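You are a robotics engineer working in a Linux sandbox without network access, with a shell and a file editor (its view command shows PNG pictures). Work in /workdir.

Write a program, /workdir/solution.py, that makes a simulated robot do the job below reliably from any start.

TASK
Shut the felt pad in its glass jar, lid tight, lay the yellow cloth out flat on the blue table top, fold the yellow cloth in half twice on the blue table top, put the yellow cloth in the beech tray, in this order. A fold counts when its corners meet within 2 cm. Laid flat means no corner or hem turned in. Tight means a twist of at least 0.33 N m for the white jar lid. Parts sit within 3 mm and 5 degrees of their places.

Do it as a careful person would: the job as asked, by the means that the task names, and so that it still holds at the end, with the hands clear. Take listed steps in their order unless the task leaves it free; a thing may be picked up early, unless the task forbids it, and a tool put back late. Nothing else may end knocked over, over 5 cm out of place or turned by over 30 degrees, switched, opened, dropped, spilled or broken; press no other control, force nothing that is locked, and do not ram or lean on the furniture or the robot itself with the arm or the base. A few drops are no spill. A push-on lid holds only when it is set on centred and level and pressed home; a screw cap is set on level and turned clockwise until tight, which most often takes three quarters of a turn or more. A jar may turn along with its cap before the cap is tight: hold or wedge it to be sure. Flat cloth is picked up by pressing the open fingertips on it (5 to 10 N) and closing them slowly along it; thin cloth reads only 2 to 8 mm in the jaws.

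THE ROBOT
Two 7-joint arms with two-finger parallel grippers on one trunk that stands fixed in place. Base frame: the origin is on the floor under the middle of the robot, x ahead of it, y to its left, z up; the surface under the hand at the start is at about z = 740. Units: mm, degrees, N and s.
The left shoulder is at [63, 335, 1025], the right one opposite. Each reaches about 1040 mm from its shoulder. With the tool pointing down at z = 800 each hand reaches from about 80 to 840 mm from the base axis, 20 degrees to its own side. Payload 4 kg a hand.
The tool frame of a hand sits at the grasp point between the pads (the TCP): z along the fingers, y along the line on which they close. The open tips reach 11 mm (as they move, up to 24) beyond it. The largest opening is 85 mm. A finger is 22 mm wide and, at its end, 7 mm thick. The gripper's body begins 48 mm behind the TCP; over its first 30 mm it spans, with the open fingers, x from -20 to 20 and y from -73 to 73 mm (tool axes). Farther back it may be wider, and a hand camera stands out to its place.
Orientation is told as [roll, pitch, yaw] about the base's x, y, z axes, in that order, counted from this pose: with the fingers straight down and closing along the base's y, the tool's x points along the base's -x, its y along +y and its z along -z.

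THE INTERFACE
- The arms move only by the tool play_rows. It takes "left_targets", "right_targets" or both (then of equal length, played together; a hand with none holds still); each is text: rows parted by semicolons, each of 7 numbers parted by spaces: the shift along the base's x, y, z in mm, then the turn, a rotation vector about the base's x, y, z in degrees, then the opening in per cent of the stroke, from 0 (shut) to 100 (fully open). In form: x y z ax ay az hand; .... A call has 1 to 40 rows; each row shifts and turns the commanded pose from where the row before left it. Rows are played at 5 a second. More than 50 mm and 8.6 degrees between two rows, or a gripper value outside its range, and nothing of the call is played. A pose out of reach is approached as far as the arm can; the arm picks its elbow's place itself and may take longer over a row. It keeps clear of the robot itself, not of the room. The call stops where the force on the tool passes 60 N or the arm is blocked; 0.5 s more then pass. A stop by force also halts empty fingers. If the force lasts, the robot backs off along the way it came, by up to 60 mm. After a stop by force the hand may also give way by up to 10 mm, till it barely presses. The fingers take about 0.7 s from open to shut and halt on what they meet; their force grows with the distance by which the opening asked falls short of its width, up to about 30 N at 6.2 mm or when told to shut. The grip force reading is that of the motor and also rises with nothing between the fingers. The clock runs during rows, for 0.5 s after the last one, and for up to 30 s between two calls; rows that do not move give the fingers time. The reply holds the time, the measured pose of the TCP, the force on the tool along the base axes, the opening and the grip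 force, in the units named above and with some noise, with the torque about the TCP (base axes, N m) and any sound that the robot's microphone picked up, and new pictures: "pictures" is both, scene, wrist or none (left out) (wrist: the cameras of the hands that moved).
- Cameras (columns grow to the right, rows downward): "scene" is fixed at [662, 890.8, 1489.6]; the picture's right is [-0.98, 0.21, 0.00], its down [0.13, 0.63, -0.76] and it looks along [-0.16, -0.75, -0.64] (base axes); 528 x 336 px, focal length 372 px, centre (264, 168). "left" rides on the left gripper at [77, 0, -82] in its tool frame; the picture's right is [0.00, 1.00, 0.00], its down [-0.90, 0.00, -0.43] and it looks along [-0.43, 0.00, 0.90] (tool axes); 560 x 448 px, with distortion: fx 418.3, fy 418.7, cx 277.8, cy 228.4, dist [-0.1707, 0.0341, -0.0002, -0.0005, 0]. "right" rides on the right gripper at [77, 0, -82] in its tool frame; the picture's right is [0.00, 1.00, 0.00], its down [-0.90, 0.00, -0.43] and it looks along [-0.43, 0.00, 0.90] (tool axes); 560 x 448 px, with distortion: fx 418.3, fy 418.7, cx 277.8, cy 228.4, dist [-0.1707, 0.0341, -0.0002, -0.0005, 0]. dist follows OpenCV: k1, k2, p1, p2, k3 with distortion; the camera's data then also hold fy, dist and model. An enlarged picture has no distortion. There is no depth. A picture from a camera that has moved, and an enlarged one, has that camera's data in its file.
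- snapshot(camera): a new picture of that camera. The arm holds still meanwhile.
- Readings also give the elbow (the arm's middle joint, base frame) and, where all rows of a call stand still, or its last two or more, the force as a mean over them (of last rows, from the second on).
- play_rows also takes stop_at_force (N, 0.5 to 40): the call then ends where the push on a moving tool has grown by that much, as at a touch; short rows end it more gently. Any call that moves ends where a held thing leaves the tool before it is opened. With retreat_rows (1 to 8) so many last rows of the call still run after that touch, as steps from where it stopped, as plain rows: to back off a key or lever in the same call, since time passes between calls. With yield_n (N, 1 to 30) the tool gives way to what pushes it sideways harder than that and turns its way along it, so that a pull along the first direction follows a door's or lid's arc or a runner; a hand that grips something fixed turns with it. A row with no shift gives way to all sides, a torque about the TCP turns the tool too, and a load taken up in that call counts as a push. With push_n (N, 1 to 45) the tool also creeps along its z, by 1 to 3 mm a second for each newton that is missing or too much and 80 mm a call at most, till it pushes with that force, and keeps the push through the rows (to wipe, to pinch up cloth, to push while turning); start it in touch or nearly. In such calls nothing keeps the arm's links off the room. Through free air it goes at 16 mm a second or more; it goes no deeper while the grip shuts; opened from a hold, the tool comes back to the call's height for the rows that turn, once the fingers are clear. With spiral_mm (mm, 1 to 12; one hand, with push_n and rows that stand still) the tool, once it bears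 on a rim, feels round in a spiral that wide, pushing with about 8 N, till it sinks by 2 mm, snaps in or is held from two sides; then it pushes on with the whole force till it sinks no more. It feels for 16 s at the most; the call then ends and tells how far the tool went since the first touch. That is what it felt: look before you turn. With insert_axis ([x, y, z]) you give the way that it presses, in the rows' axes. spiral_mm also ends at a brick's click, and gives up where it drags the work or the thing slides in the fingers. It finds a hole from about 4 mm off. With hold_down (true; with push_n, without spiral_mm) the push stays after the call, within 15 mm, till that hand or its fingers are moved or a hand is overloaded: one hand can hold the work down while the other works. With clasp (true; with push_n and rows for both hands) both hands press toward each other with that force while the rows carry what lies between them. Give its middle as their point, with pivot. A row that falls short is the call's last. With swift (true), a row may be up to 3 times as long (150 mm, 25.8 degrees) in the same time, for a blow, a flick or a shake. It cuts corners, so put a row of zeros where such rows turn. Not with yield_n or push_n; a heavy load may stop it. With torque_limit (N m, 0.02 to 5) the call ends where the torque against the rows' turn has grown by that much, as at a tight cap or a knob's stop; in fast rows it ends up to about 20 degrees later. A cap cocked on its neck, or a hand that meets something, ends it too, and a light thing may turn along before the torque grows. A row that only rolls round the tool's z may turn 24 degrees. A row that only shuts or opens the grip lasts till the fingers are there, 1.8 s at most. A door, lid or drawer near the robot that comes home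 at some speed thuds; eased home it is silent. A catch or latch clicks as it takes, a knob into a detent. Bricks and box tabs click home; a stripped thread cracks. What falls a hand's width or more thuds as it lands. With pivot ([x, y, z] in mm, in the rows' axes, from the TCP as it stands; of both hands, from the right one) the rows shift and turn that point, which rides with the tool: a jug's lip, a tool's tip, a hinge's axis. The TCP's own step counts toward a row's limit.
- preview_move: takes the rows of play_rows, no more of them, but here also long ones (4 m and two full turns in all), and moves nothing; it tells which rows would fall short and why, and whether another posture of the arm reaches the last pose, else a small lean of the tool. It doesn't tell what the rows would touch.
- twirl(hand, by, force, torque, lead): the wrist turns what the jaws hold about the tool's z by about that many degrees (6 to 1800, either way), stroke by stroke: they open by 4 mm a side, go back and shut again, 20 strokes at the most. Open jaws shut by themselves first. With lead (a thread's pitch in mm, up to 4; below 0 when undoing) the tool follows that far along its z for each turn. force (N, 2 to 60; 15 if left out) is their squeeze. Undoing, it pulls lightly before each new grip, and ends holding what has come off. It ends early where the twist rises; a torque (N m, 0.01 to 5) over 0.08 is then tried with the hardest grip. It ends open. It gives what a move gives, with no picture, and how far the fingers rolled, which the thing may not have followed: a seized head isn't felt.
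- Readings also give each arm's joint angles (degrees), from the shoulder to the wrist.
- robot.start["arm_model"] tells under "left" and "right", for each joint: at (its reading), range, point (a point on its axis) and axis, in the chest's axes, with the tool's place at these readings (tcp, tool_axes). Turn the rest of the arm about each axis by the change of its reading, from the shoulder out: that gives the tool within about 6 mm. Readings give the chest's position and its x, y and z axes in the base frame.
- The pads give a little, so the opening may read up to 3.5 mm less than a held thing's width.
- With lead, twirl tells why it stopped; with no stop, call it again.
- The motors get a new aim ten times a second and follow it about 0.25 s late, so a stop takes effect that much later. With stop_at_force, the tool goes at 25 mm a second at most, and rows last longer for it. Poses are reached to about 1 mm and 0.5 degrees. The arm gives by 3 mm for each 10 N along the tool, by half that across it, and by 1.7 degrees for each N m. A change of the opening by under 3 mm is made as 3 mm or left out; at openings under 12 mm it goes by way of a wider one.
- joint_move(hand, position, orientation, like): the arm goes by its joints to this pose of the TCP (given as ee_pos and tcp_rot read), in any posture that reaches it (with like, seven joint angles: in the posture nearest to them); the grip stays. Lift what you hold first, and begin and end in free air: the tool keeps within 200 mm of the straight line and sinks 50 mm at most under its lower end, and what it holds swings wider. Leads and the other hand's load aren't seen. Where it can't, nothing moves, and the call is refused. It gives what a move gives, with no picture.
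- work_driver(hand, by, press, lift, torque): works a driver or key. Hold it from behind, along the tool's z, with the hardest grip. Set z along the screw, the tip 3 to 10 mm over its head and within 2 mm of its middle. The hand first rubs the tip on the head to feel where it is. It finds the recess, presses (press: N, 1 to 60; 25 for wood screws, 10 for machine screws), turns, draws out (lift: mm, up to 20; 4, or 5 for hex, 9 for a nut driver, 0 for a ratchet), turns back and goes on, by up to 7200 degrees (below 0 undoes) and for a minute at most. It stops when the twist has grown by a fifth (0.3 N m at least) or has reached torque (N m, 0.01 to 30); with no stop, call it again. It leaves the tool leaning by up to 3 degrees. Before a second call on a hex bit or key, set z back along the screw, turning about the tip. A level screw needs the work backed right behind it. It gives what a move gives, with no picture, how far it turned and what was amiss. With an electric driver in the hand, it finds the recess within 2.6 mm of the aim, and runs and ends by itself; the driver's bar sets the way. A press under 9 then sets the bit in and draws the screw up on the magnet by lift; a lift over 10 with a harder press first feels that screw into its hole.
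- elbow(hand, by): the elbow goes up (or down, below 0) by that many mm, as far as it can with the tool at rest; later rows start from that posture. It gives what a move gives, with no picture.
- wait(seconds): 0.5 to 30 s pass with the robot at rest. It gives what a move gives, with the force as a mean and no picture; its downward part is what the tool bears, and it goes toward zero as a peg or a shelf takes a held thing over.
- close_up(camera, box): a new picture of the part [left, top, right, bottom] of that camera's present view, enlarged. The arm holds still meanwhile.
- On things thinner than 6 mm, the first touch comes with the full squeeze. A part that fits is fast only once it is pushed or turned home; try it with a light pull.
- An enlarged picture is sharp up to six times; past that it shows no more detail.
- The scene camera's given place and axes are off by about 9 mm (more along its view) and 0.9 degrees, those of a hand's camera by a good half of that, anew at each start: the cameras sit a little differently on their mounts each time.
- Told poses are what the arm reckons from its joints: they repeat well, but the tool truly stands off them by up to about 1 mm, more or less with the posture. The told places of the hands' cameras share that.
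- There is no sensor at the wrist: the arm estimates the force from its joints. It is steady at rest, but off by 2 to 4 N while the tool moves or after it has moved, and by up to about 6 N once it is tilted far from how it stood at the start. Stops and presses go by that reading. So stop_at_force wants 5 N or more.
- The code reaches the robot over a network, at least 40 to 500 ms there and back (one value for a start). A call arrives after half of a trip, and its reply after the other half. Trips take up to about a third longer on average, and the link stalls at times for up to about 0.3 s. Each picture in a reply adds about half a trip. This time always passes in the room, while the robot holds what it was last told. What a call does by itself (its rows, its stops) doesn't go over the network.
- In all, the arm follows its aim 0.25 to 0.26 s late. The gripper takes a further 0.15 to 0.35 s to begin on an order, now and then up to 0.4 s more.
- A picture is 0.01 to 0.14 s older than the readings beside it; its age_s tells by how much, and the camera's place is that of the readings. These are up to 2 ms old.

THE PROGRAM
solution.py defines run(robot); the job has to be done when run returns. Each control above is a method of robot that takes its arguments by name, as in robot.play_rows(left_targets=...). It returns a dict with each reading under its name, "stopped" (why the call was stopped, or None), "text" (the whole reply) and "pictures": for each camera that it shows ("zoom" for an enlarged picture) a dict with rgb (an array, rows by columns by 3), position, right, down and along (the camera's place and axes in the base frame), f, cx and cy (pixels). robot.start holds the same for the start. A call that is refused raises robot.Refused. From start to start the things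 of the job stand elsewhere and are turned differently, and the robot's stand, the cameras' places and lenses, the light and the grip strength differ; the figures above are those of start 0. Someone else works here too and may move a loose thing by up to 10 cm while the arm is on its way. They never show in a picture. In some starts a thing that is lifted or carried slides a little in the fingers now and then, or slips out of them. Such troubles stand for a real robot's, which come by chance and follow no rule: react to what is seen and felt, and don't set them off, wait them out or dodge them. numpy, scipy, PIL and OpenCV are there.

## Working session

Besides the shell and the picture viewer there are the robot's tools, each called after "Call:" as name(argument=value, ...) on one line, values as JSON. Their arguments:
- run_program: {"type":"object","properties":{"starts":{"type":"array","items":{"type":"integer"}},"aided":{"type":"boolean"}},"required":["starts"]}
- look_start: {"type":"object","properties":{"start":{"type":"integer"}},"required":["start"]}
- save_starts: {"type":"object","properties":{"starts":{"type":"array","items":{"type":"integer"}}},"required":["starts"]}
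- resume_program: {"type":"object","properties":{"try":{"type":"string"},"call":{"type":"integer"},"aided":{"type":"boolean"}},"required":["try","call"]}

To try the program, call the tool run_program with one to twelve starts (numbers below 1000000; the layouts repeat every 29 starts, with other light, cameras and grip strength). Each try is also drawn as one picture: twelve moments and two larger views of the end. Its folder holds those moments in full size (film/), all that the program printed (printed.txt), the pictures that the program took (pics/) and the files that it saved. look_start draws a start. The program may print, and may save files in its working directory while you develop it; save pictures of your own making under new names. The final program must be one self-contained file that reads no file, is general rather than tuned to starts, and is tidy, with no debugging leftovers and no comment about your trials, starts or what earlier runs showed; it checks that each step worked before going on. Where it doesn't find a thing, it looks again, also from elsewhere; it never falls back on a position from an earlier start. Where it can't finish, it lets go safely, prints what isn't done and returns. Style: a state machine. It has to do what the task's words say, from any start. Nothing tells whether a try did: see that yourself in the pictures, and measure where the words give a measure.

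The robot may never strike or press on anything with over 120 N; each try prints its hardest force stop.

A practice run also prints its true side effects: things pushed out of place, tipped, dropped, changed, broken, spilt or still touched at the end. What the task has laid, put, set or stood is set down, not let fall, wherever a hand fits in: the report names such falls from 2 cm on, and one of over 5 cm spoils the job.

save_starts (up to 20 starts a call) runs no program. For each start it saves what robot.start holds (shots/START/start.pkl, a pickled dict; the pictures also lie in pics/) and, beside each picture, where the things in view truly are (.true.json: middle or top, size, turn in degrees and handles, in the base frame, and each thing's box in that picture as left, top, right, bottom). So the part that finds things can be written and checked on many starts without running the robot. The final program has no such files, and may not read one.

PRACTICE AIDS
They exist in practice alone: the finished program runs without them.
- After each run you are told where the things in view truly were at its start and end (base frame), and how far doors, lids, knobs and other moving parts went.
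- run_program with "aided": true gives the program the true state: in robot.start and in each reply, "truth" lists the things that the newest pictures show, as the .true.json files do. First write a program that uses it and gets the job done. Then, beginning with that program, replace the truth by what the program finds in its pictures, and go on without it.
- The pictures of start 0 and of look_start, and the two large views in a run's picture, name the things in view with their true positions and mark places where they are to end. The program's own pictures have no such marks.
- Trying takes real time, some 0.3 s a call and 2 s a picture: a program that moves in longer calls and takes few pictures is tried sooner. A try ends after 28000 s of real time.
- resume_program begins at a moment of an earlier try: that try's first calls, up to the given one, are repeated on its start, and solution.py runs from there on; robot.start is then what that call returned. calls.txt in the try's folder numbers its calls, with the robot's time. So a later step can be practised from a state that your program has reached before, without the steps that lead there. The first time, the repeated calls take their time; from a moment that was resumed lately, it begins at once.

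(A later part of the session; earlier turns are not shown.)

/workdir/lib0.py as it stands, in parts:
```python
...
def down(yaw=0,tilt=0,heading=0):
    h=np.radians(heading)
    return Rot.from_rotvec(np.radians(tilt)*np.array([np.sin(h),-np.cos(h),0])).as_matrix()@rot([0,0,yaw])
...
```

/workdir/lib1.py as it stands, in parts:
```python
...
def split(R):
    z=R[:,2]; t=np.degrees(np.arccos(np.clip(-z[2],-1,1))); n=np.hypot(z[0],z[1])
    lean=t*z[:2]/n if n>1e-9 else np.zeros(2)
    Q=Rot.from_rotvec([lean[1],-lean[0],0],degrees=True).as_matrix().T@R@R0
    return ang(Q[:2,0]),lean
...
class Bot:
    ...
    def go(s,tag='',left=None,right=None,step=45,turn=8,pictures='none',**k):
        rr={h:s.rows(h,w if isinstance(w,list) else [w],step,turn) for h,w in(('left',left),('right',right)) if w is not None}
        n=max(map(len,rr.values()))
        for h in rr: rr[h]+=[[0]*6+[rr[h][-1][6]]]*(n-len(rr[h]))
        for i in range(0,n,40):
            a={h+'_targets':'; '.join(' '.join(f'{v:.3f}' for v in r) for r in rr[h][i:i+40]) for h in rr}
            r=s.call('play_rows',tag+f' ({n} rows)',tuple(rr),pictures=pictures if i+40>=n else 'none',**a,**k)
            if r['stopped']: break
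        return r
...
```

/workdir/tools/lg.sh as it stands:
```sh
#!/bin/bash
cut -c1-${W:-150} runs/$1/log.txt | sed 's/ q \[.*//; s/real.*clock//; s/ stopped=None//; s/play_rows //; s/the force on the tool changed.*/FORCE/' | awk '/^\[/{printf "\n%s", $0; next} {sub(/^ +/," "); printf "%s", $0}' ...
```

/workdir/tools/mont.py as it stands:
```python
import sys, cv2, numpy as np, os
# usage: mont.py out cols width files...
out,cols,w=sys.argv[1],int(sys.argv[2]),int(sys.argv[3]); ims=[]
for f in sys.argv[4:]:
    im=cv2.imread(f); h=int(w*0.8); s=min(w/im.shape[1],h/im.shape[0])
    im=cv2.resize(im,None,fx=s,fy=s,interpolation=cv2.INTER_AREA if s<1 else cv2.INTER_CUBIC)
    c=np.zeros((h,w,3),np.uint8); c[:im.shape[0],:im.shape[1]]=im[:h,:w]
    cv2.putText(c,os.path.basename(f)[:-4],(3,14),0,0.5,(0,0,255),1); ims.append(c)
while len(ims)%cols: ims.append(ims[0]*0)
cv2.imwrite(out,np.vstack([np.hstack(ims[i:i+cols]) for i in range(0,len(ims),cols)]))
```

```bash
cd /workdir; for r in 012_start14 013_start14; do head -1 runs/$r/log.txt; tail -1 runs/$r/log.txt; W=130 tools/lg.sh $r | grep -v near | cut -c1-260; done; python tools/mont.py out/m.png 4 400 runs/012_start14/pics/*right.png
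```

```text
1798211961.5362892
1798212107.5097623
1798211961.5362892
[2] close 40 7 (14 rows)  129.4 r [642.3, -52.7, 766.1] [0.3, 0.5, -90.3] F[-1.6, 1.4, 6.8] M[-0.22, -0.27, -0.06] gap 2.7 g 10.3
[3] lift (1 rows)  131.0 r [640.3, -54.3, 800.4] [-0.1, 0.4, -90.3] F[-0.8, 0.6, -0.7] M[-0.08, -0.1, 0.08] gap 2.7 g 10.0 CLOTH [[806.0, 152.0, 742.0], [748.0, -62.0, 741.0], [471.0, -97.0, 741.0], [515.0, 168.0, 741.0]] 0.71 794.0
[4] down (1 rows)  132.4 r [640.1, -55.4, 766.9] [-0.2, 0.3, -90.3] F[-3.3, 0.1, -0.7] M[0.02, -0.49, 0.13] gap 2.7 g 10.7
[5] open (12 rows)  135.8 r [639.9, -55.0, 764.3] [0.2, 0.4, -89.9] F[-2.9, 1.4, 4.2] M[-0.18, -0.52, 0.13] gap 40.0 g 0.1
[6] lift (1 rows)  137.7 r [639.8, -55.9, 799.1] [0.1, 0.4, -90.0] F[-2.4, 0.0, -1.9] M[-0.08, -0.3, -0.02] gap 39.6 g 0.1 CLOTH [[807.0, 153.0, 742.0], [761.0, -63.0, 741.0], [471.0, -96.0, 741.0], [515.0, 168.0, 741.0]] 0.74 776.0
[8] close 30 7 (14 rows)  143.9 r [641.3, -53.5, 766.1] [0.1, -0.1, -90.0] F[-2.5, 0.1, 7.0] M[-0.07, -0.11, -0.06] gap 1.5 g 25.1
[9] lift (1 rows)  145.4 r [639.1, -54.6, 798.2] [-0.1, -0.2, -90.0] F[-1.9, 0.8, 0.1] M[-0.05, -0.24, -0.18] gap 1.5 g 25.6 CLOTH [[807.0, 151.0, 742.0], [758.0, -65.0, 741.0], [469.0, -95.0, 741.0], [515.0, 168.0, 741.0]] 0.73 790.0
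[10] down (1 rows)  146.9 r [640.3, -54.8, 767.3] [-0.1, -0.3, -90.0] F[-2.1, -1.5, -0.4] M[0.23, -0.32, 0.01] gap 1.5 g 24.9
[11] open (12 rows)  155.7 r [641.3, -54.5, 765.2] [0.0, -0.1, -90.1] F[-3.4, -0.1, 3.5] M[0.11, -0.56, 0.08] gap 30.8 g 0.1
[12] lift (1 rows)  157.0 r [640.5, -54.9, 802.3] [0.1, 0.0, -90.2] F[-1.4, 0.4, -0.5] M[-0.05, -0.34, -0.04] gap 30.4 g 0.0 CLOTH [[808.0, 152.0, 742.0], [765.0, -61.0, 741.0], [469.0, -96.0, 741.0], [515.0, 168.0, 741.0]] 0.74 776.0
[14] close 50 7 (14 rows)  164.2 r [641.8, -54.6, 766.0] [-0.1, -0.1, -90.0] F[0.2, -0.5, 6.2] M[0.11, -0.25, 0.02] gap 2.0 g 39.7
[15] lift (1 rows)  165.8 r [639.8, -55.2, 800.4] [-0.5, -0.1, -90.0] F[-1.9, -0.4, -0.6] M[0.08, -0.22, -0.09] gap 2.0 g 39.8 CLOTH [[807.0, 148.0, 742.0], [741.0, -65.0, 741.0], [468.0, -99.0, 741.0], [515.0, 166.0, 741.0]] 0.72 792.0
[16] down (1 rows)  167.2 r [639.6, -55.1, 768.2] [-0.5, -0.1, -90.0] F[0.1, 0.1, 0.6] M[-0.02, 0.11, -0.02] gap 2.0 g 39.4
[17] open (12 rows)  172.2 r [640.8, -54.7, 762.6] [-0.2, -0.1, -89.8] F[-3.0, -0.1, 3.6] M[0.07, -0.26, 0.0] gap 51.2 g 0.8
[18] lift (1 rows)  173.5 r [640.1, -55.2, 799.9] [-0.1, -0.1, -89.8] F[-1.1, 0.7, 0.1] M[-0.1, -0.2, -0.04] gap 50.8 g 0.1 CLOTH [[809.0, 153.0, 742.0], [765.0, -62.0, 741.0], [466.0, -95.0, 741.0], [515.0, 166.0, 741.0]] 0.74 775.0
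[20] close 24 10 (14 rows)  186.3 r [642.9, -53.8, 765.8] [0.3, 0.0, -90.2] F[0.1, -0.8, 9.1] M[0.11, -0.31, -0.17] gap 1.2 g 5.0
[21] lift (1 rows)  188.1 r [640.2, -54.5, 799.3] [-0.3, -0.1, -90.1] F[-2.2, 0.0, 0.6] M[-0.03, -0.36, 0.06] gap 1.2 g 5.0 CLOTH [[808.0, 147.0, 742.0], [761.0, -69.0, 741.0], [461.0, -94.0, 741.0], [517.0, 165.0, 741.0]] 0.74 777.0
[22] down (1 rows)  190.4 r [639.3, -55.3, 766.2] [-0.4, -0.1, -90.1] F[-1.1, 1.0, -1.0] M[-0.16, -0.23, -0.07] gap 1.2 g 4.7
[23] open (12 rows)  194.0 r [641.0, -53.7, 765.6] [-0.1, 0.0, -90.2] F[-0.9, 1.4, 4.5] M[-0.23, -0.18, -0.07] gap 24.0 g 0.1
[24] lift (1 rows)  195.9 r [639.3, -55.3, 800.8] [-0.1, 0.0, -90.2] F[-2.9, 0.2, -0.9] M[-0.05, -0.51, -0.08] gap 24.5 g 0.1 CLOTH [[808.0, 147.0, 742.0], [765.0, -71.0, 741.0], [459.0, -92.0, 741.0], [516.0, 165.0, 741.0]] 0.75 775.01798212107.5097623
1798212137.5292363
1798212286.5099778
1798212137.5292363
[2] close 30 7 (14 rows)  124.9 r [652.9, 41.0, 765.9] [-0.7, 0.6, 179.8] F[-1.0, -1.2, 6.6] M[0.21, -0.09, -0.02] gap 1.2 g 22.6
[3] lift (1 rows)  126.4 r [650.7, 39.9, 799.0] [-0.5, 0.2, 179.8] F[-2.0, -1.6, 0.1] M[0.42, -0.23, 0.08] gap 1.2 g 22.7 CLOTH [[806.0, 162.0, 743.0], [748.0, -46.0, 741.0], [461.0, -77.0, 741.0], [514.0, 175.0, 741.0]] 0.7 776.0
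[4] down (1 rows)  127.8 r [649.6, 40.2, 767.2] [0.0, 0.1, 179.9] F[-0.9, 1.3, 2.1] M[-0.13, -0.16, -0.02] gap 1.2 g 23.4
[5] open (12 rows)  131.2 r [650.4, 39.9, 765.1] [-0.5, 0.5, 179.9] F[-0.2, 0.2, 4.4] M[0.01, -0.19, 0.09] gap 29.9 g 0.1
[6] lift (1 rows)  132.4 r [649.0, 39.1, 801.4] [-0.3, 0.3, 179.9] F[-3.8, -0.2, -1.5] M[0.03, -0.55, 0.1] gap 29.9 g 0.1 CLOTH [[807.0, 163.0, 742.0], [752.0, -53.0, 741.0], [459.0, -77.0, 741.0], [514.0, 176.0, 741.0]] 0.72 776.0
[8] close 40 7 (14 rows)  140.2 r [652.2, 41.4, 765.7] [-0.2, 0.3, 179.9] F[-2.8, -0.2, 7.2] M[-0.05, -0.12, 0.01] gap 2.0 g 40.0
[9] lift (1 rows)  141.8 r [650.5, 40.8, 799.3] [-0.1, 0.1, 179.9] F[-2.4, -0.5, -0.7] M[0.13, -0.28, 0.12] gap 2.0 g 39.8 CLOTH [[809.0, 152.0, 743.0], [734.0, -39.0, 741.0], [469.0, -87.0, 741.0], [518.0, 172.0, 741.0]] 0.65 794.0
[10] down (1 rows)  143.2 r [650.3, 39.8, 767.7] [0.0, 0.0, 179.9] F[-2.5, 0.5, -0.7] M[-0.09, -0.44, -0.05] gap 2.0 g 40.5
[11] open (12 rows)  151.8 r [650.4, 40.6, 764.3] [0.0, 0.1, 179.9] F[-2.6, 0.6, 4.2] M[-0.21, -0.16, -0.01] gap 40.5 g 0.1
[12] lift (1 rows)  153.0 r [649.5, 39.5, 799.6] [0.1, -0.1, 179.9] F[-2.4, -0.9, -2.1] M[0.09, -0.38, -0.09] gap 40.5 g 0.0 CLOTH [[812.0, 155.0, 742.0], [743.0, -54.0, 741.0], [462.0, -85.0, 741.0], [518.0, 173.0, 741.0]] 0.71 776.0
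[14] close 30 10 (14 rows)  166.3 r [651.6, 41.1, 765.6] [0.5, 0.1, -89.9] F[-1.0, 1.0, 9.2] M[-0.03, -0.35, -0.01] gap 0.0 g 3.0
[15] lift (1 rows)  168.0 stopped=stopped in row 1 (right hand): the held thing left the tool; the comman r [650.3, 40.2, 799.1] [0.2, -0.1, -89.9] F[-4.0, 0.2, -0.4] M[0.01, -0.59, -0.03] gap 0.0 g 2.4 CLOTH [[813.0, 157.0, 742.0], [743.0, -54.0, 741.0], [462
[16] down (1 rows)  169.4 r [650.7, 40.1, 767.7] [0.0, -0.2, -89.9] F[-0.4, 0.0, -2.4] M[0.17, -0.07, -0.04] gap 0.0 g 2.3
[17] open (12 rows)  173.6 r [650.5, 40.6, 765.2] [0.5, 0.1, -89.9] F[-2.7, -1.3, 5.2] M[0.32, -0.35, -0.06] gap 29.9 g 0.1
[18] lift (1 rows)  174.8 r [649.1, 39.9, 800.2] [0.3, -0.1, -89.9] F[-0.5, 0.6, -1.4] M[0.03, -0.1, 0.05] gap 29.9 g 0.0 CLOTH [[813.0, 157.0, 742.0], [743.0, -54.0, 741.0], [462.0, -85.0, 741.0], [518.0, 173.0, 741.0]] 0.72 776.0
[20] close 20 7 (14 rows)  183.9 r [652.9, 41.1, 765.9] [-0.1, 0.3, 180.0] F[-3.5, -2.1, 7.6] M[0.15, -0.5, -0.06] gap 0.9 g 40.0
[21] lift (1 rows)  185.3 r [650.9, 39.5, 800.1] [0.1, 0.0, 180.0] F[-2.3, -0.1, -2.4] M[0.13, -0.24, 0.01] gap 0.9 g 40.2 CLOTH [[813.0, 157.0, 742.0], [743.0, -54.0, 741.0], [463.0, -85.0, 741.0], [518.0, 172.0, 741.0]] 0.71 778.0
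[22] down (1 rows)  186.8 r [649.8, 41.2, 767.7] [0.1, -0.1, -180.0] F[-1.2, 0.3, -0.2] M[-0.11, -0.11, 0.03] gap 0.9 g 39.9
[23] open (12 rows)  191.5 r [651.2, 41.5, 765.7] [0.0, 0.2, -179.9] F[-1.6, 0.9, 4.7] M[-0.14, -0.25, 0.05] gap 20.7 g 0.1
[24] lift (1 rows)  192.8 r [650.2, 40.3, 799.3] [0.0, 0.1, -179.9] F[-1.3, 0.3, -1.7] M[0.03, 0.03, 0.01] gap 20.4 g 0.0 CLOTH [[813.0, 157.0, 742.0], [745.0, -55.0, 741.0], [462.0, -85.0, 741.0], [518.0, 172.0, 741.0]] 0.72 776.01798212286.5099778
```

View /workdir/out/m.png

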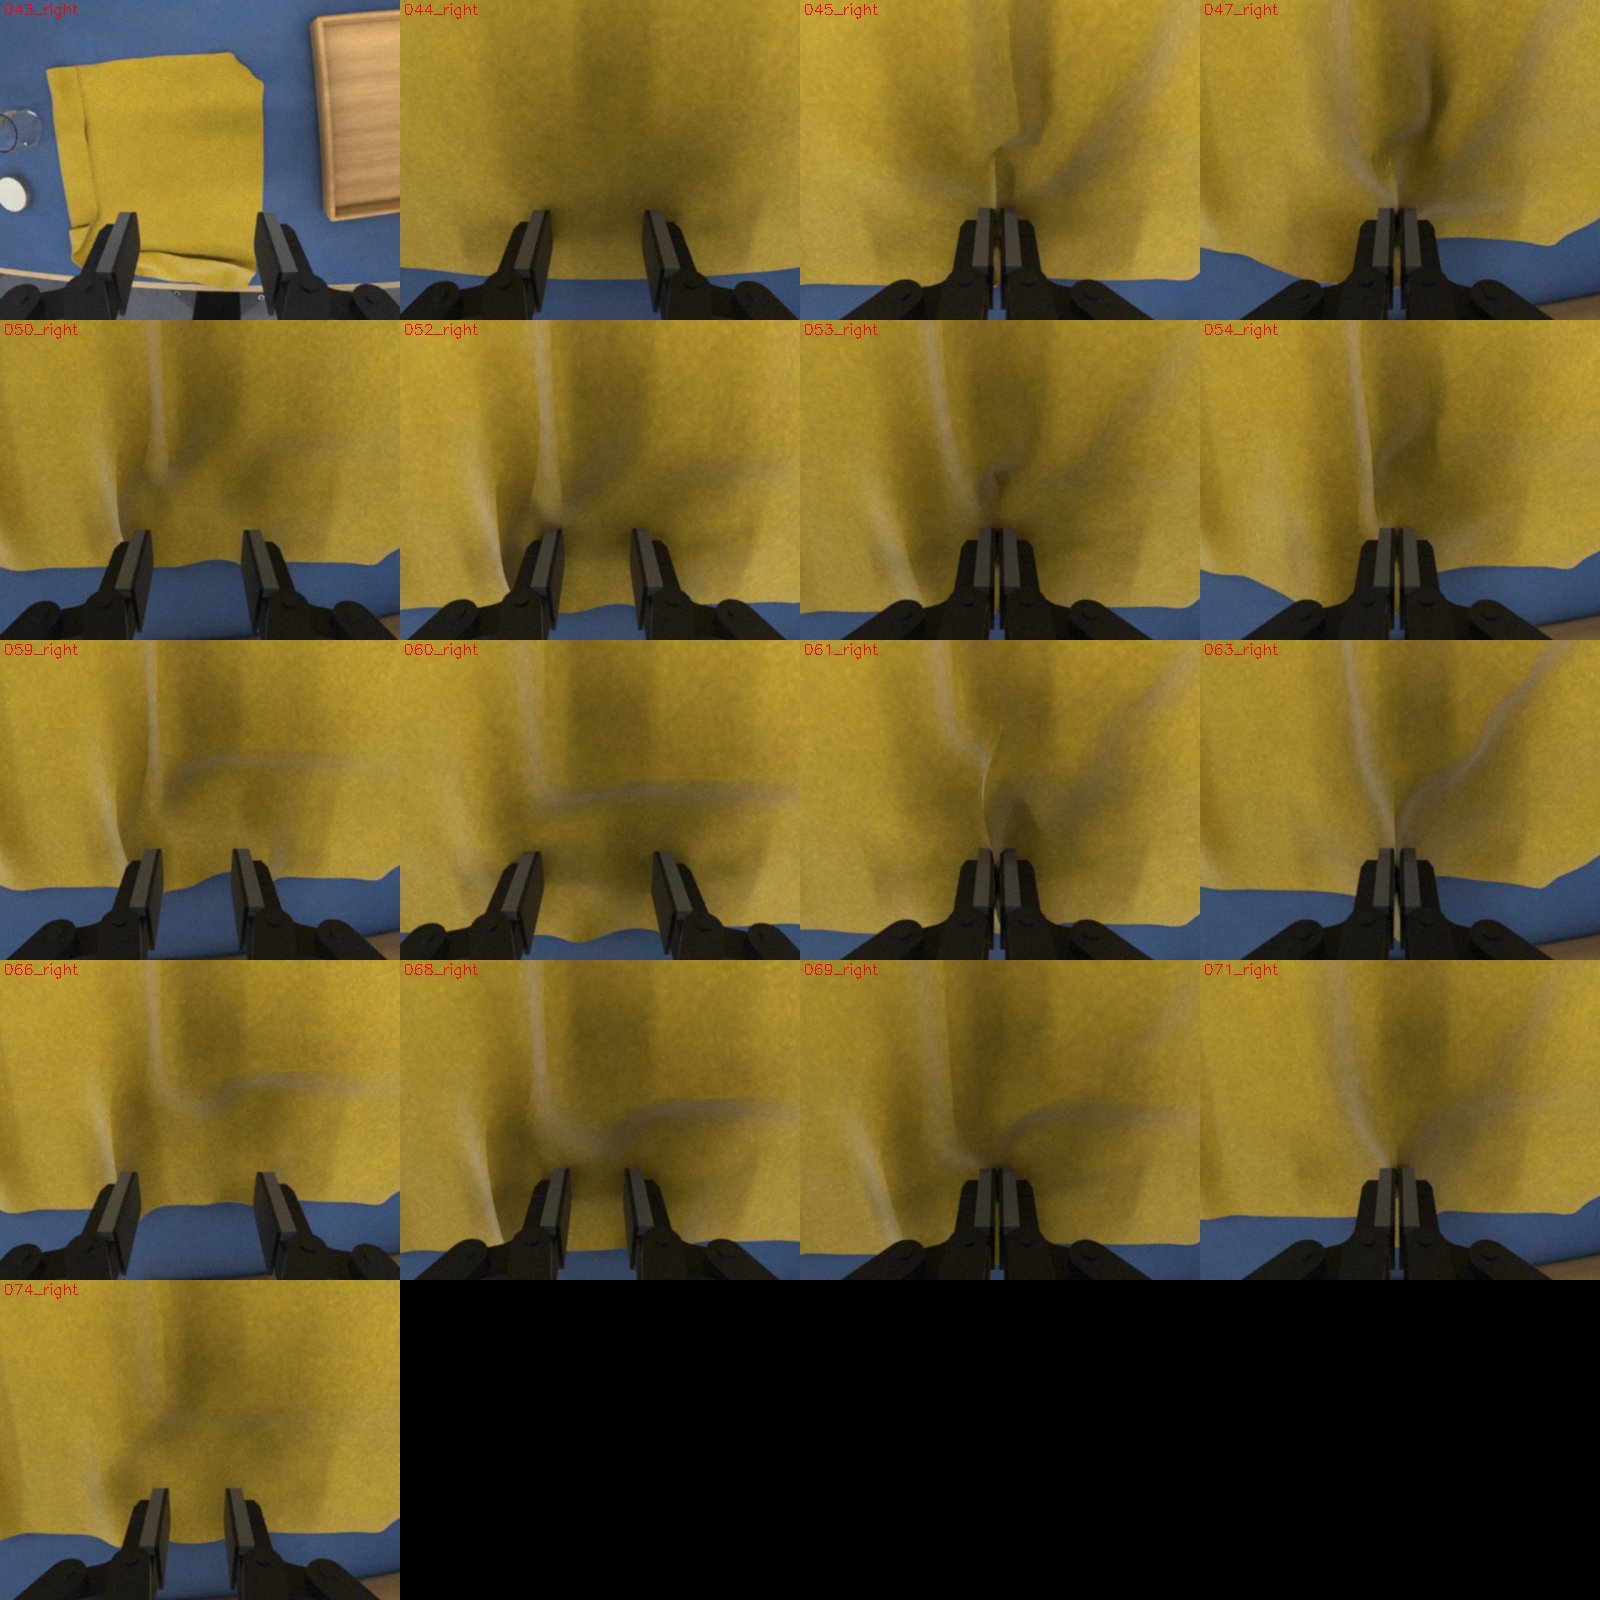

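```bash
cd /workdir; python -c "
import pickle,json
d=pickle.load(open('shots/0/start.pkl','rb'))
print(d.keys())
for h in ('left','right'):
    print(h)
    m=d['arm_model'][h]
    for k,v in m.items():
        if isinstance(v,list) and isinstance(v[0],dict):
            for j in v: print('  ',j)
        else: print(' ',k,v)
print({k:(v if k!='rgb' else v.shape) for k,v in d['pictures']['left'].items()})
for s in range(0,29):
    d=pickle.load(open(f'shots/{s}/start.pkl','rb'))
    print(s,d['chest position'],d['left_ee_pos'],d['left_tcp_rot'],d['right_ee_pos'],d['right_tcp_rot'],[round(x) for x in d['left_joint angles']],[round(x) for x in d['right_joint angles']])
"; grep -h -o "the arm would[^|]*\|out of reach[^|]*" runs/*/log.txt runs/*/printed.txt | cut -c1-250| sort | uniq | head
```

```text
dict_keys(['stopped', 'text', 'clock', 'left_ee_pos', 'left_tcp_rot', 'left_contact_force', 'left_moment', 'left_finger_gap', 'left_grasp_force', 'left_joint angles', 'left_elbow', 'right_ee_pos', 'right_tcp_rot', 'right_contact_force', 'right_moment', 'right_finger_gap', 'right_grasp_force', 'right_joint angles', 'right_elbow', 'chest position', 'chest axes', 'pictures', 'arm_model'])
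left
  at [32.1, 23.89, 62.41, 77.39, -20.99, 90.95, -152.22]
  range [[-175.0, 175.0], [-126.0, 126.0], [-175.0, 175.0], [2.0, 145.0], [-175.0, 175.0], [-117.0, 117.0], [-175.0, 175.0]]
  point [[60.0, 330.0, -128.4], [62.9, 334.6, 0.0], [138.4, 294.7, 192.4], [213.4, 244.2, 382.4], [400.6, 336.1, 383.6], [494.3, 385.3, 385.4], [494.4, 385.2, 217.9]]
  axis [[0.0, 0.0, -1.0], [0.5314, 0.8471, 0.0], [0.343, -0.2152, 0.9144], [-0.4404, 0.823, 0.3589], [0.8846, 0.4661, 0.0166], [-0.4662, 0.8847, 0.0008], [-0.0004, 0.0007, -1.0]]
  slides [False, False, False, False, False, False, False]
  tcp [494.3, 385.3, 75.9]
  tool_axes [[-1.0, 0.0, 0.0004], [0.0, 1.0, 0.0007], [-0.0004, 0.0007, -1.0]]
right
  at [-1.82, 31.73, -40.25, 73.81, 19.99, 81.4, 143.04]
  range [[-175.0, 175.0], [-126.0, 126.0], [-175.0, 175.0], [2.0, 145.0], [-175.0, 175.0], [-117.0, 117.0], [-175.0, 175.0]]
  point [[60.0, -330.0, -128.4], [59.8, -335.4, 0.0], [170.2, -345.3, 178.9], [277.5, -343.8, 360.0], [438.6, -214.6, 331.3], [522.2, -151.4, 315.5], [522.0, -150.9, 148.1]]
  axis [[0.0, 0.0, 1.0], [0.0317, 0.9995, 0.0], [-0.5257, 0.0167, -0.8505], [-0.5251, 0.7803, 0.3399], [-0.7893, -0.5958, 0.1484], [-0.6022, 0.7983, 0.0018], [0.0002, -0.0021, 1.0]]
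  slides [False, False, False, False, False, False, False]
  tcp [522.0, -150.6, 6.0]
  tool_axes [[-1.0, -0.0012, 0.0002], [-0.0012, 1.0, 0.0021], [-0.0002, 0.0021, -1.0]]
{'position': array([ 416.8,  385.6, 1182.4]), 'right': array([1.e-04, 1.e+00, 8.e-04]), 'down': array([ 9.028e-01, -3.000e-04,  4.300e-01]), 'along': array([ 4.300e-01,  7.000e-04, -9.028e-01]), 'f': 418.3, 'cx': 277.8, 'cy': 228.4, 'fy': 418.7, 'dist': array([-0.1707,  0.0341, -0.0002, -0.0005,  0.    ]), 'model': 'radial', 'age_s': 0.105, 'rgb': (448, 560, 3)}
0 [-0.1, -0.1, 1024.8] [494.1, 385.7, 1100.7] [0.0, 0.0, 0.0] [521.8, -150.4, 1030.9] [0.1, 0.0, 0.1] [32, 24, 62, 77, -21, 91, -152] [-2, 32, -40, 74, 20, 81, 143]
1 [0.2, 0.1, 1024.9] [491.0, 232.0, 1009.8] [-0.1, 0.0, 0.0] [443.2, -122.1, 1067.9] [0.0, 0.0, 0.1] [-15, 26, -42, 88, 17, 74, 151] [3, 21, -38, 81, 13, 82, 140]
2 [0.1, -0.0, 1024.7] [508.5, 194.1, 1033.0] [0.0, 0.0, 0.2] [485.2, -245.2, 1053.4] [0.0, -0.1, 0.0] [-6, 27, -37, 79, 16, 79, 149] [-28, 30, -64, 83, 27, 84, 144]
3 [-0.1, -0.1, 1024.7] [446.6, 110.0, 1092.7] [0.0, 0.0, 0.1] [465.5, -281.3, 1082.7] [0.1, -0.1, 0.0] [13, 20, -25, 75, 8, 86, 143] [-40, 31, -78, 83, 30, 90, 144]
4 [0.1, -0.2, 1024.9] [398.3, 419.0, 1095.0] [0.0, 0.0, 0.0] [468.4, -488.5, 1043.0] [0.0, 0.0, 0.0] [25, 5, 45, 93, -4, 83, -160] [11, 22, 48, 86, -16, 79, -142]
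5 [-0.2, 0.0, 1024.8] [491.2, 324.6, 1015.9] [0.0, 0.0, 0.0] [448.7, -99.7, 1095.5] [0.0, 0.0, 0.0] [-37, 30, -60, 88, 26, 77, 155] [14, 21, -25, 73, 9, 87, 142]
6 [-0.1, -0.1, 1024.8] [420.2, 187.6, 1095.2] [0.1, -0.2, 0.1] [492.5, -230.2, 1015.9] [0.1, -0.1, 0.0] [-24, 20, -64, 85, 18, 86, 140] [-25, 32, -62, 86, 29, 79, 141]
7 [0.1, 0.0, 1024.8] [458.8, 292.1, 1050.2] [0.1, -0.1, 0.0] [448.5, -98.8, 1057.7] [0.0, 0.1, 0.0] [133, -46, 80, 92, 45, 96, 128] [15, 22, -24, 79, 9, 81, 142]
8 [0.0, -0.2, 1024.8] [469.8, 272.2, 1041.5] [-0.1, -0.1, 0.2] [448.9, -97.2, 1104.5] [0.0, -0.1, 0.1] [-10, 17, -24, 89, 7, 76, 165] [15, 21, -24, 72, 9, 89, 142]
9 [0.1, 0.0, 1024.7] [454.6, 297.2, 1070.7] [0.1, -0.1, 0.1] [374.7, -30.1, 1022.2] [0.0, 0.1, 0.1] [-30, 17, -47, 87, 13, 81, 162] [41, 19, -3, 88, 1, 73, 136]
10 [-0.1, 0.1, 1024.9] [168.1, 662.3, 1058.2] [-0.1, 0.1, -0.1] [371.9, 58.9, 978.1] [0.0, 0.0, -0.1] [-63, 6, 10, 98, -1, 76, -107] [51, 29, 0, 81, 0, 70, 129]
11 [-0.0, -0.2, 1024.9] [453.5, -74.4, 1025.8] [0.0, 0.0, 0.0] [489.0, -571.7, 1038.8] [0.0, 0.0, 0.0] [46, 37, 1, 58, -1, 85, 135] [-7, 28, 38, 75, -17, 82, -136]
12 [-0.0, -0.0, 1024.7] [486.9, 241.1, 1047.7] [0.0, 0.0, 0.0] [436.9, -145.5, 1095.3] [0.0, -0.2, -0.1] [-16, 23, -40, 84, 15, 79, 155] [4, 17, -31, 80, 9, 86, 145]
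13 [0.0, 0.1, 1024.8] [466.5, 279.1, 1048.6] [0.0, 0.0, 0.0] [438.8, -137.5, 1093.7] [0.0, 0.0, 0.0] [-36, 27, -66, 88, 24, 81, 149] [2, 19, -36, 79, 11, 86, 143]
14 [-0.0, 0.0, 1024.8] [470.6, 333.6, 1037.0] [0.0, -0.1, 0.1] [522.6, -147.9, 1009.0] [-0.2, -0.1, 0.2] [128, -47, 81, 92, 47, 95, 134] [0, 32, -36, 76, 19, 78, 144]
15 [-0.1, 0.0, 1024.9] [207.8, 781.7, 1031.9] [0.0, 0.0, 0.0] [373.9, 47.6, 1023.6] [0.2, -0.1, -0.1] [-50, 26, 35, 80, -15, 79, -95] [51, 26, 1, 77, 0, 77, 130]
16 [0.0, 0.1, 1024.7] [323.3, 499.4, 1003.8] [0.0, 0.0, 0.0] [371.0, 62.2, 1008.0] [-0.1, 0.0, 0.0] [-14, 3, 21, 112, -1, 65, -145] [52, 28, 1, 77, 0, 75, 129]
17 [0.2, -0.0, 1024.8] [460.8, 288.0, 1072.6] [0.0, 0.0, 0.0] [440.1, -133.6, 1096.9] [0.1, 0.0, 0.0] [-37, 23, -63, 86, 21, 84, 154] [5, 19, -32, 78, 10, 86, 144]
18 [-0.0, 0.0, 1024.7] [495.5, 292.0, 1061.2] [0.0, -0.1, 0.0] [438.6, -138.4, 1096.6] [0.0, -0.1, 0.0] [-36, 32, -69, 81, 30, 87, 148] [1, 19, -37, 78, 11, 86, 143]
19 [0.0, -0.1, 1024.8] [504.6, 372.5, 1012.7] [0.0, 0.0, 0.0] [447.4, -106.1, 1063.9] [0.0, 0.0, 0.0] [19, 22, 36, 88, -14, 74, -161] [15, 21, -23, 79, 8, 81, 143]
20 [0.0, 0.1, 1024.7] [491.1, 232.3, 1047.0] [-0.2, -0.1, 0.0] [447.8, -108.0, 1079.1] [-0.1, -0.2, 0.1] [-12, 23, -37, 83, 14, 79, 155] [12, 21, -27, 77, 10, 84, 142]
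21 [-0.1, -0.0, 1024.8] [473.4, 267.1, 1022.8] [0.0, 0.0, 0.0] [431.7, -157.2, 1102.3] [0.0, 0.0, 0.1] [-37, 36, -78, 90, 36, 83, 137] [-3, 17, -39, 80, 11, 87, 145]
22 [-0.0, 0.2, 1024.8] [397.7, 419.2, 1107.6] [0.0, 0.0, 0.0] [405.9, -509.1, 1107.5] [0.1, 0.1, 0.1] [9, 5, 26, 91, -2, 85, -162] [-4, 11, 29, 84, -5, 86, -146]
23 [0.0, -0.0, 1024.7] [473.9, 266.0, 1009.4] [0.0, 0.0, 0.0] [490.8, -233.7, 1052.8] [0.0, -0.1, 0.0] [-8, 19, -23, 92, 8, 70, 164] [-27, 32, -67, 82, 29, 85, 141]
24 [-0.2, 0.3, 1024.8] [446.6, 604.1, 1017.1] [0.0, 0.0, 0.0] [372.3, 54.4, 977.8] [0.0, 0.0, 0.0] [-21, 24, 23, 82, -10, 75, -136] [51, 28, 0, 82, 0, 70, 129]
25 [0.2, 0.1, 1024.9] [492.6, 229.7, 1028.4] [0.0, 0.0, 0.0] [449.8, -100.1, 1090.8] [0.1, -0.1, -0.1] [-8, 23, -31, 85, 12, 76, 156] [14, 21, -26, 74, 9, 86, 141]
26 [0.1, 0.3, 1024.8] [506.2, 197.6, 1024.8] [0.0, 0.0, 0.0] [508.9, -190.4, 1035.3] [0.0, 0.0, 0.0] [-9, 28, -41, 81, 18, 78, 148] [-13, 31, -51, 78, 24, 82, 142]
27 [0.1, 0.0, 1024.8] [489.1, 236.1, 1026.6] [-0.3, -0.1, 0.0] [448.7, -99.5, 1058.0] [0.0, 0.0, 0.0] [-14, 23, -38, 86, 14, 75, 154] [15, 22, -24, 79, 9, 81, 142]
28 [-0.3, 0.0, 1025.0] [477.0, 359.5, 1069.7] [0.1, -0.1, -0.2] [439.4, -135.5, 1091.3] [0.0, 0.0, 0.0] [42, 24, 69, 86, -22, 85, -153] [3, 19, -35, 79, 11, 86, 143]
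out of reach, approached as far as the arm can: row 1 (row 1: the arm would meet the other arm; short by 16.0 mm and 3.0 degrees)
out of reach, approached as far as the arm can: row 10 (row 10: joint 6, 7 at its end (1 is at the shoulder); short by 10.0 mm and 7.0 degrees)
out of reach, approached as far as the arm can: row 10 (row 10: joint 6, 7 at its end (1 is at the shoulder); short by 7.0 mm and 5.0 degrees)
out of reach, approached as far as the arm can: row 10 (row 10: joint 6, 7 at its end (1 is at the shoulder); short by 8.0 mm and 5.0 degrees)
out of reach, approached as far as the arm can: row 10 (row 10: joint 6, 7 at its end (1 is at the shoulder); short by 9.0 mm and 6.0 degrees)
out of reach, approached as far as the arm can: row 10 (row 10: joint 6, 7 at its end (1 is at the shoulder); short by 9.0 mm and 7.0 degrees)
out of reach, approached as far as the arm can: row 11 (row 11: joint 6, 7 at its end (1 is at the shoulder); short by 9.0 mm and 7.0 degrees)
out of reach, approached as far as the arm can: row 2 (row 2: joint 6, 7 at its end (1 is at the shoulder); short by 20.0 mm and 1.0 degrees) 
out of reach, approached as far as the arm can: row 22 (row 22: the arm would meet the other arm; short by 18.0 mm and 6.0 degrees)
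out of reach, approached as far as the arm can: row 7 (row 7: the arm is stretched; short by 11.0 mm and 0.0 degrees)
```

```bash
mkdir -p /workdir/src; cd /workdir/src; cat > a_base.py <<'EOF'
"""Shut the pad in its jar, lay the cloth flat, fold it twice and put it in the tray."""
import itertools
from dataclasses import dataclass, replace

import cv2
import numpy as np
from scipy import ndimage
from scipy.optimize import least_squares
from scipy.spatial.transform import Rotation

SIDES = ("left", "right")
OTHER = {"left": "right", "right": "left"}
SHOULDER = {"left": np.array([63.0, 335.0, 1025.0]), "right": np.array([63.0, -335.0, 1025.0])}
UPPER_ARM, FOREARM, WRIST = 420.8, 314.3, 309.5
STROKE = 85.0
TOP = 740.0
UP = np.array([0.0, 0.0, 1.0])

# Balls (x, y, z, radius) in the tool frame that enclose a hand and its camera.
HAND = np.array([[0, 0, 8, 16], [0, 45, -55, 28], [0, -45, -55, 28], [0, 0, -125, 42], [-38, 0, -105, 24],
                 [80, 0, -100, 24], [55, 22, -155, 30], [55, -22, -155, 30], [0, 0, -220, 46],
                 [0, 0, -WRIST, 52]], float)


class Trouble(Exception):
    """A step did not work; the state machine decides how to go on."""


# ---------------------------------------------------------------- geometry

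def norm(v):
    return float(np.linalg.norm(v))


def unit(v):
    return np.asarray(v, float) / max(norm(v), 1e-9)


def wrap(angle):
    return (angle + 180.0) % 360.0 - 180.0


def bearing(v):
    return float(np.degrees(np.arctan2(v[1], v[0])))


def ray(angle):
    return np.array([np.cos(np.radians(angle)), np.sin(np.radians(angle))])


def left_of(v):
    return np.array([-v[1], v[0]])


def at(xy, z):
    return np.array([xy[0], xy[1], z], float)


def tip_length(gap):
    """How far the fingertips stand beyond the TCP at this opening."""
    return float(np.interp(gap, [0, 25, 40, 58, 72, 85], [24, 23.4, 22, 19, 15.5, 11]))


def leaning(lean):
    return Rotation.from_rotvec([lean[1], -lean[0], 0.0], degrees=True).as_matrix()


@dataclass
class Pose:
    """TCP place, bearing of the camera side, and the way (degrees) that the fingers lean from straight down."""
    p: np.ndarray
    heading: float
    lean: np.ndarray = (0.0, 0.0)

    def __post_init__(self):
        self.p, self.lean = np.array(self.p, float), np.array(self.lean, float)

    @property
    def axes(self):
        c, s = ray(self.heading)
        return leaning(self.lean) @ np.array([[c, s, 0.0], [s, -c, 0.0], [0.0, 0.0, -1.0]])

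    @staticmethod
    def of(p, axes):
        z = axes[:, 2]
        lean = np.degrees(np.arctan2(norm(z[:2]), -z[2])) * unit(z[:2])
        return Pose(p, bearing((leaning(lean).T @ axes)[:, 0]), lean)

    def shifted(self, d):
        return replace(self, p=self.p + d)

    def raised(self, dz):
        return self.shifted(UP * dz)


def read_pose(reply, side):
    turn = Rotation.from_euler("xyz", reply[side + "_tcp_rot"], degrees=True).as_matrix()
    return Pose.of(reply[side + "_ee_pos"], turn @ np.diag([-1.0, 1.0, -1.0]))


def azimuth(side, p):
    return bearing(np.asarray(p)[:2] - SHOULDER[side][:2])


def turn_about(a, b, axis):
    return float(np.degrees(np.arctan2(np.cross(a, b) @ axis, a @ b)))


def posture(side, pose):
    """Joint angles, elbow and wrist with the elbow up, or None where the pose is out of reach."""
    axes = pose.axes
    wrist = pose.p - WRIST * axes[:, 2]
    span = wrist - SHOULDER[side]
    d = norm(span)
    if not 275.0 < d < 722.0:
        return None
    along = (UPPER_ARM ** 2 - FOREARM ** 2 + d * d) / (2 * d)
    upper = span / d * along + unit(UP - span * span[2] / d ** 2) * np.sqrt(UPPER_ARM ** 2 - along ** 2)
    fore = unit(span - upper)
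    hinge = at(left_of(unit(span[:2])), 0.0)
    bend = unit(np.cross(fore, axes[:, 2]))
    bend = -bend if bend @ hinge < -0.3 else bend
    mirror = 1.0 if side == "left" else -1.0
    joints = np.array([-mirror * bearing(span), turn_about(UP, upper, hinge), 0.0, turn_about(upper, fore, hinge),
                       mirror * turn_about(hinge, bend, fore), turn_about(fore, axes[:, 2], bend),
                       mirror * turn_about(-bend, axes[:, 1], axes[:, 2])])
    if abs(joints[5]) > 110.0 or abs(joints[6]) > 160.0 or abs(joints[0]) > 125.0:
        return None
    return joints, SHOULDER[side] + upper, wrist


def hand_balls(pose):
    return np.column_stack([pose.p + HAND[:, :3] @ pose.axes.T, HAND[:, 3]])


def arm_balls(side, pose):
    _, elbow, wrist = posture(side, pose)
    links = np.vstack([np.linspace(SHOULDER[side], elbow, 6), np.linspace(elbow, wrist, 6)])
    return np.vstack([np.column_stack([links, np.full(len(links), 52.0)]), hand_balls(pose)])


def room_between(poses):
    """The gap between the two arms in these poses."""
    a, b = (arm_balls(side, poses[side]) for side in SIDES)
    return float((np.linalg.norm(a[:, None, :3] - b[None, :, :3], axis=2) - a[:, None, 3] - b[None, :, 3]).min())


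@dataclass
class Table:
    """The blue top: u runs along it to the right, v away from the robot, where a wall stands behind it."""
    centre: np.ndarray
    u: np.ndarray
    half: np.ndarray

    @property
    def v(self):
        return left_of(self.u)

    def point(self, u, v):
        return self.centre + u * self.u + v * self.v

    def local(self, xy):
        return (np.asarray(xy, float)[..., :2] - self.centre) @ np.array([self.u, self.v]).T

    def margin(self, xy):
        """How far inside of the top's edges the outermost of these points lies."""
        return float((self.half - np.abs(self.local(xy))).min())

    def allows(self, side, pose):
        """The arm reaches the pose, and the hand stays off the wall and above the top."""
        balls = hand_balls(pose)
        return (posture(side, pose) is not None
                and (self.local(balls)[:, 1] + balls[:, 3]).max() < self.half[1] - 2.0
                and (balls[1:, 2] - balls[1:, 3]).min() > TOP + 2.0)

    def reach(self, side, p, heading, toward=None, most=60):
        """The pose at p that leans least, away from the shoulder or along `toward`; None if there is none."""
        toward = ray(azimuth(side, p)) if toward is None else toward
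        for tilt in range(0, most + 1, 3):
            pose = Pose(p, heading, toward * tilt)
            if self.allows(side, pose):
                return pose
        return None


# ---------------------------------------------------------------- motion

@dataclass
class Step:
    """A straight stretch of a hand's way. No pose: stand still. No gap: keep the grip."""
    pose: Pose = None
    gap: float = None
    speed: float = 230.0
    rows: int = 1
    ramp: bool = False


class Arms:
    """Plays ways of one or both hands as rows, and keeps the newest readings."""

    def __init__(self, robot):
        self.robot = robot
        self.reply = robot.start
        self.asked = {side: STROKE for side in SIDES}

    def pose(self, side):
        return read_pose(self.reply, side)

    def gap(self, side):
        return self.reply[side + "_finger_gap"]

    def force(self, side):
        return np.array(self.reply[side + "_contact_force"], float)

    def call(self, control, **arguments):
        try:
            reply = getattr(self.robot, control)(**arguments)
        except self.robot.Refused as refusal:
            raise Trouble(f"{control} was refused: {refusal}")
        if "left_ee_pos" in reply:
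            self.reply = reply
        return reply

    def play(self, ways, pictures="none", **options):
        """Plays lists of steps, side by side; returns why the robot stopped early, or None."""
        now = {side: self.pose(side) for side in ways}
        spin = {side: self._spin(side) for side in ways}
        rows = {side: [] for side in ways}
        for steps in itertools.zip_longest(*ways.values(), fillvalue=Step()):
            plans = {}
            for side, step in zip(ways, steps):
                goal = step.pose or now[side]
                goal_spin = wrap(goal.heading - azimuth(side, goal.p)) if step.pose else spin[side]
                swing = wrap(azimuth(side, goal.p) - azimuth(side, now[side].p)) + goal_spin - spin[side]
                turn = np.hypot(swing, norm(goal.lean - now[side].lean))
                count = max(step.rows, norm(goal.p - now[side].p) / (step.speed / 5), turn / 7.6)
                plans[side] = (step, goal, swing, int(np.ceil(count - 1e-6)))
                spin[side] = goal_spin
            count = max(plan[3] for plan in plans.values())
            for side, (step, goal, swing, _) in plans.items():
                rows[side] += self._rows(side, now[side], goal, swing, step, count)
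                now[side] = goal
        total = len(next(iter(rows.values())))
        for first in range(0, total, 40):
            texts = {side + "_targets": "; ".join(" ".join(f"{x:.3f}" for x in row) for row in rows[side][first:first + 40])
                     for side in ways}
            reply = self.call("play_rows", pictures=pictures if first + 40 >= total else "none", **texts, **options)
            if reply["stopped"]:
                return reply["stopped"]
        return None

    def _spin(self, side):
        """The hand's heading from its arm's azimuth, counted on the side that the last joint stands on."""
        pose = self.pose(side)
        joint = self.reply[side + "_joint angles"][6] * (-1.0 if side == "left" else 1.0)
        return joint + wrap(pose.heading - azimuth(side, pose.p) - joint)

    def _rows(self, side, start, goal, swing, step, count):
        before, after = self.asked[side], self.asked[side] if step.gap is None else step.gap
        self.asked[side] = after
        rows, axes = [], start.axes
        for part in np.arange(1, count + 1) / count:
            turned = Pose(goal.p, start.heading + swing * part, start.lean + (goal.lean - start.lean) * part).axes
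            gap = before + (after - before) * part if step.ramp else after
            rows.append([*(goal.p - start.p) / count, *Rotation.from_matrix(turned @ axes.T).as_rotvec(degrees=True),
                         np.clip(100.0 * gap / STROKE, 0.0, 100.0)])
            axes = turned
        return rows

    def go(self, ways, tolerance=6.0, **options):
        """Plays the ways through free air and makes sure that the hands got to their ends."""
        stopped = self.play(ways, **options)
        goals = {side: [step for step in way if step.pose][-1:] for side, way in ways.items()}
        goals = {side: way for side, way in goals.items() if way}
        if not stopped and self._miss(goals) > tolerance:
            stopped = self.play(goals, **options)
        if stopped or self._miss(goals) > tolerance:
            raise Trouble(stopped or "a hand fell short of its aim")

    def _miss(self, goals):
        misses = [max(norm(way[0].pose.p - self.pose(side).p),
                      np.degrees(Rotation.from_matrix(way[0].pose.axes @ self.pose(side).axes.T).magnitude()))
                  for side, way in goals.items()]
        return max(misses, default=0.0)

    def swing(self, side, pose):
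        """Goes to a pose in free air by the joints, ending with the elbow up."""
        angles = Rotation.from_matrix(pose.axes @ np.diag([-1.0, 1.0, -1.0])).as_euler("xyz", degrees=True)
        self.call("joint_move", hand=side, position=pose.p.round(1).tolist(), orientation=angles.round(2).tolist(),
                  like=posture(side, pose)[0].round(1).tolist())


def rest_pose(side):
    """Where an arm waits, out to its own side."""
    way = 25.0 if side == "left" else -25.0
    return Pose(at(SHOULDER[side][:2] + 390.0 * ray(way), 1060.0), way)

EOF
cat > dev.py <<'EOF'

# ================================================================ dev only
import os, time, json, pickle, sys, traceback
LOG = open('log.txt', 'w')
START = int(os.path.basename(os.getcwd()).split('start')[-1]) if 'start' in os.path.basename(os.getcwd()) else -1
np.set_printoptions(precision=1, suppress=True, linewidth=200)
def log(*a): print(*a, file=LOG, flush=True)
class Spy:
    def __init__(s, robot):
        s._r = robot; s.start = robot.start; s.Refused = robot.Refused; s.n = 0; s.truth = {}; s.t0 = time.time()
        s._see(robot.start)
    def _see(s, r):
        for x in r.get('truth') or []: s.truth[x['name']] = x
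    def __getattr__(s, name):
        def f(**k):
            s.n += 1
            who = '<'.join([fr.name for fr in traceback.extract_stack()[::-1] if fr.name not in ('f', 'call', 'play', 'go', '<listcomp>', '<dictcomp>')][:2])
            opt = {a: b for a, b in k.items() if not a.endswith('_targets') and (a, b) != ('pictures', 'none')}
            try: r = getattr(s._r, name)(**k)
            except s.Refused as e:
                log(f'[{s.n}] {name} {who} {opt} REFUSED {e}'); s.n -= 1; raise
            s._see(r)
            hands = [h for h in SIDES if h + '_targets' in k or k.get('hand') == h]
            n = max([k[h + '_targets'].count(';') + 1 for h in SIDES if h + '_targets' in k], default=0)
            o = f"[{s.n}] {r.get('clock')}s {name if name != 'play_rows' else str(n) + 'r'} {who} {opt if opt and name != 'joint_move' else ''}"
            if 'left_ee_pos' in r:
                for h in hands:
                    P = read_pose(r, h)
                    o += f" |{h[0]} {P.p} h{P.heading:.0f} l{P.lean.round().astype(int)} F{np.array(r[h+'_contact_force'])} Mz{r[h+'_moment'][2]} gap {r[h+'_finger_gap']}/{r[h+'_grasp_force']:.0f}"
            extra = [l for l in r['text'].split('\n') if l.strip() and not l.startswith(('left_', 'right_', 'clock', 'chest', 'taken')) and 'joints allow' not in l]
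            if extra and name not in ('snapshot', 'close_up'): o += '\n      ! ' + ' | '.join(extra)[:260]
            log(o)
            return r
        return f
def true_table(spy):
    t = spy.truth['blue table top']; u = ray(t['yaw']); c = np.array(t['top'][:2])
    if t['size'][0] < t['size'][1]: u = left_of(u)
    if left_of(u) @ c < 0: u = -u
    return Table(c, u, np.array([504., 235.]))
def tcloth(spy, tag=''):
    c = spy.truth['yellow cloth']; q = np.array(c['own_corners'])
    log('   CLOTH', tag, q.astype(int).tolist(), 'open', c['lies_open'], 'top', c['top_z'], 'sides', [int(norm(q[i] - q[i - 1])) for i in range(4)])
    return q, c['lies_open']
EOF
cd ..; python - <<'EOF'
exec(open('src/a_base.py').read())
import pickle
for s in (4,9,10,11,16):
    d=pickle.load(open(f'shots/{s}/start.pkl','rb'))
    for h in SIDES:
        P=read_pose(d,h); r=posture(h,P)
        print(h,P,None if r is None else r[0].round(),d[h+'_joint angles'])
print(posture('left',rest_pose('left')))
EOF
grep -h "blue table" -r shots/0/pics/*.true.json shots/10/pics/*.true.json | python -c "
import sys,json
for l in sys.stdin.read().replace('}{','}\n{').split('\n'):
    if l: print([t for t in json.loads(l)['things'] if 'blue' in t['name']])"
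```

```text
left Pose(p=array([ 398.3,  419. , 1095. ]), heading=180.0, lean=array([0., 0.])) None [24.9, 5.4, 44.6, 93.2, -3.8, 83.0, -159.9]
right Pose(p=array([ 468.4, -488.5, 1043. ]), heading=180.0, lean=array([0., 0.])) [ -21.   18.    0.   86.   -0.   76. -159.] [11.4, 21.9, 48.0, 86.2, -16.4, 79.2, -142.4]
left Pose(p=array([ 454.6,  297.2, 1070.7]), heading=-179.8999127334931, lean=array([0.09982521, 0.10017443])) None [-30.1, 17.2, -46.9, 87.3, 12.8, 81.0, 162.4]
right Pose(p=array([ 374.7,  -30.1, 1022.2]), heading=-179.9, lean=array([-0.09999985, -0.00017453])) [ 44.  19.   0.  88.  -0.  73. 136.] [41.1, 18.7, -3.2, 88.3, 1.0, 73.1, 135.6]
left Pose(p=array([ 168.1,  662.3, 1058.2]), heading=179.90008726650692, lean=array([-0.10017428, -0.09982537])) [ -72.    5.    0.   99.    0.   76. -108.] [-63.4, 5.9, 9.8, 98.0, -1.0, 76.3, -106.6]
right Pose(p=array([371.9,  58.9, 978.1]), heading=179.9, lean=array([0., 0.])) [ 52.  29.   0.  80.  -0.  70. 128.] [51.2, 28.8, 0.1, 80.9, 0.0, 70.3, 128.8]
left Pose(p=array([ 453.5,  -74.4, 1025.8]), heading=180.0, lean=array([0., 0.])) [ 46.  37.   0.  58.  -0.  85. 134.] [46.3, 36.6, 1.4, 58.4, -0.8, 85.0, 134.9]
right Pose(p=array([ 489. , -571.7, 1038.8]), heading=180.0, lean=array([0., 0.])) [ -29.   25.    0.   76.    0.   79. -151.] [-6.6, 28.3, 38.4, 75.4, -17.3, 82.0, -136.0]
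left Pose(p=array([ 323.3,  499.4, 1003.8]), heading=180.0, lean=array([0., 0.])) [ -32.    3.    0.  112.    0.   65. -148.] [-13.6, 3.4, 20.7, 111.5, -1.4, 65.3, -145.1]
right Pose(p=array([ 371. ,   62.2, 1008. ]), heading=180.0, lean=array([ 0. , -0.1])) [ 52.  28.   0.  76.   0.  76. 128.] [51.9, 27.8, 0.8, 76.8, -0.3, 75.4, 128.8]
(array([-2.50000000e+01,  1.13959527e+01,  0.00000000e+00,  9.10997554e+01,
        1.37633084e-15,  7.75042920e+01,  0.00000000e+00]), array([ 138.35502438,  370.13862495, 1437.50398463]), array([ 416.46003694,  499.82112208, 1369.5       ]))
[{'name': 'blue table top', 'top': [559.0, 502.0, 740.0], 'size': [1008.0, 470.0], 'yaw': 135.0}]
[{'name': 'blue table top', 'top': [559.0, 502.0, 740.0], 'size': [1008.0, 470.0], 'yaw': 135.0}]
[{'name': 'blue table top', 'top': [559.0, 502.0, 740.0], 'size': [1008.0, 470.0], 'yaw': 135.0}]
```

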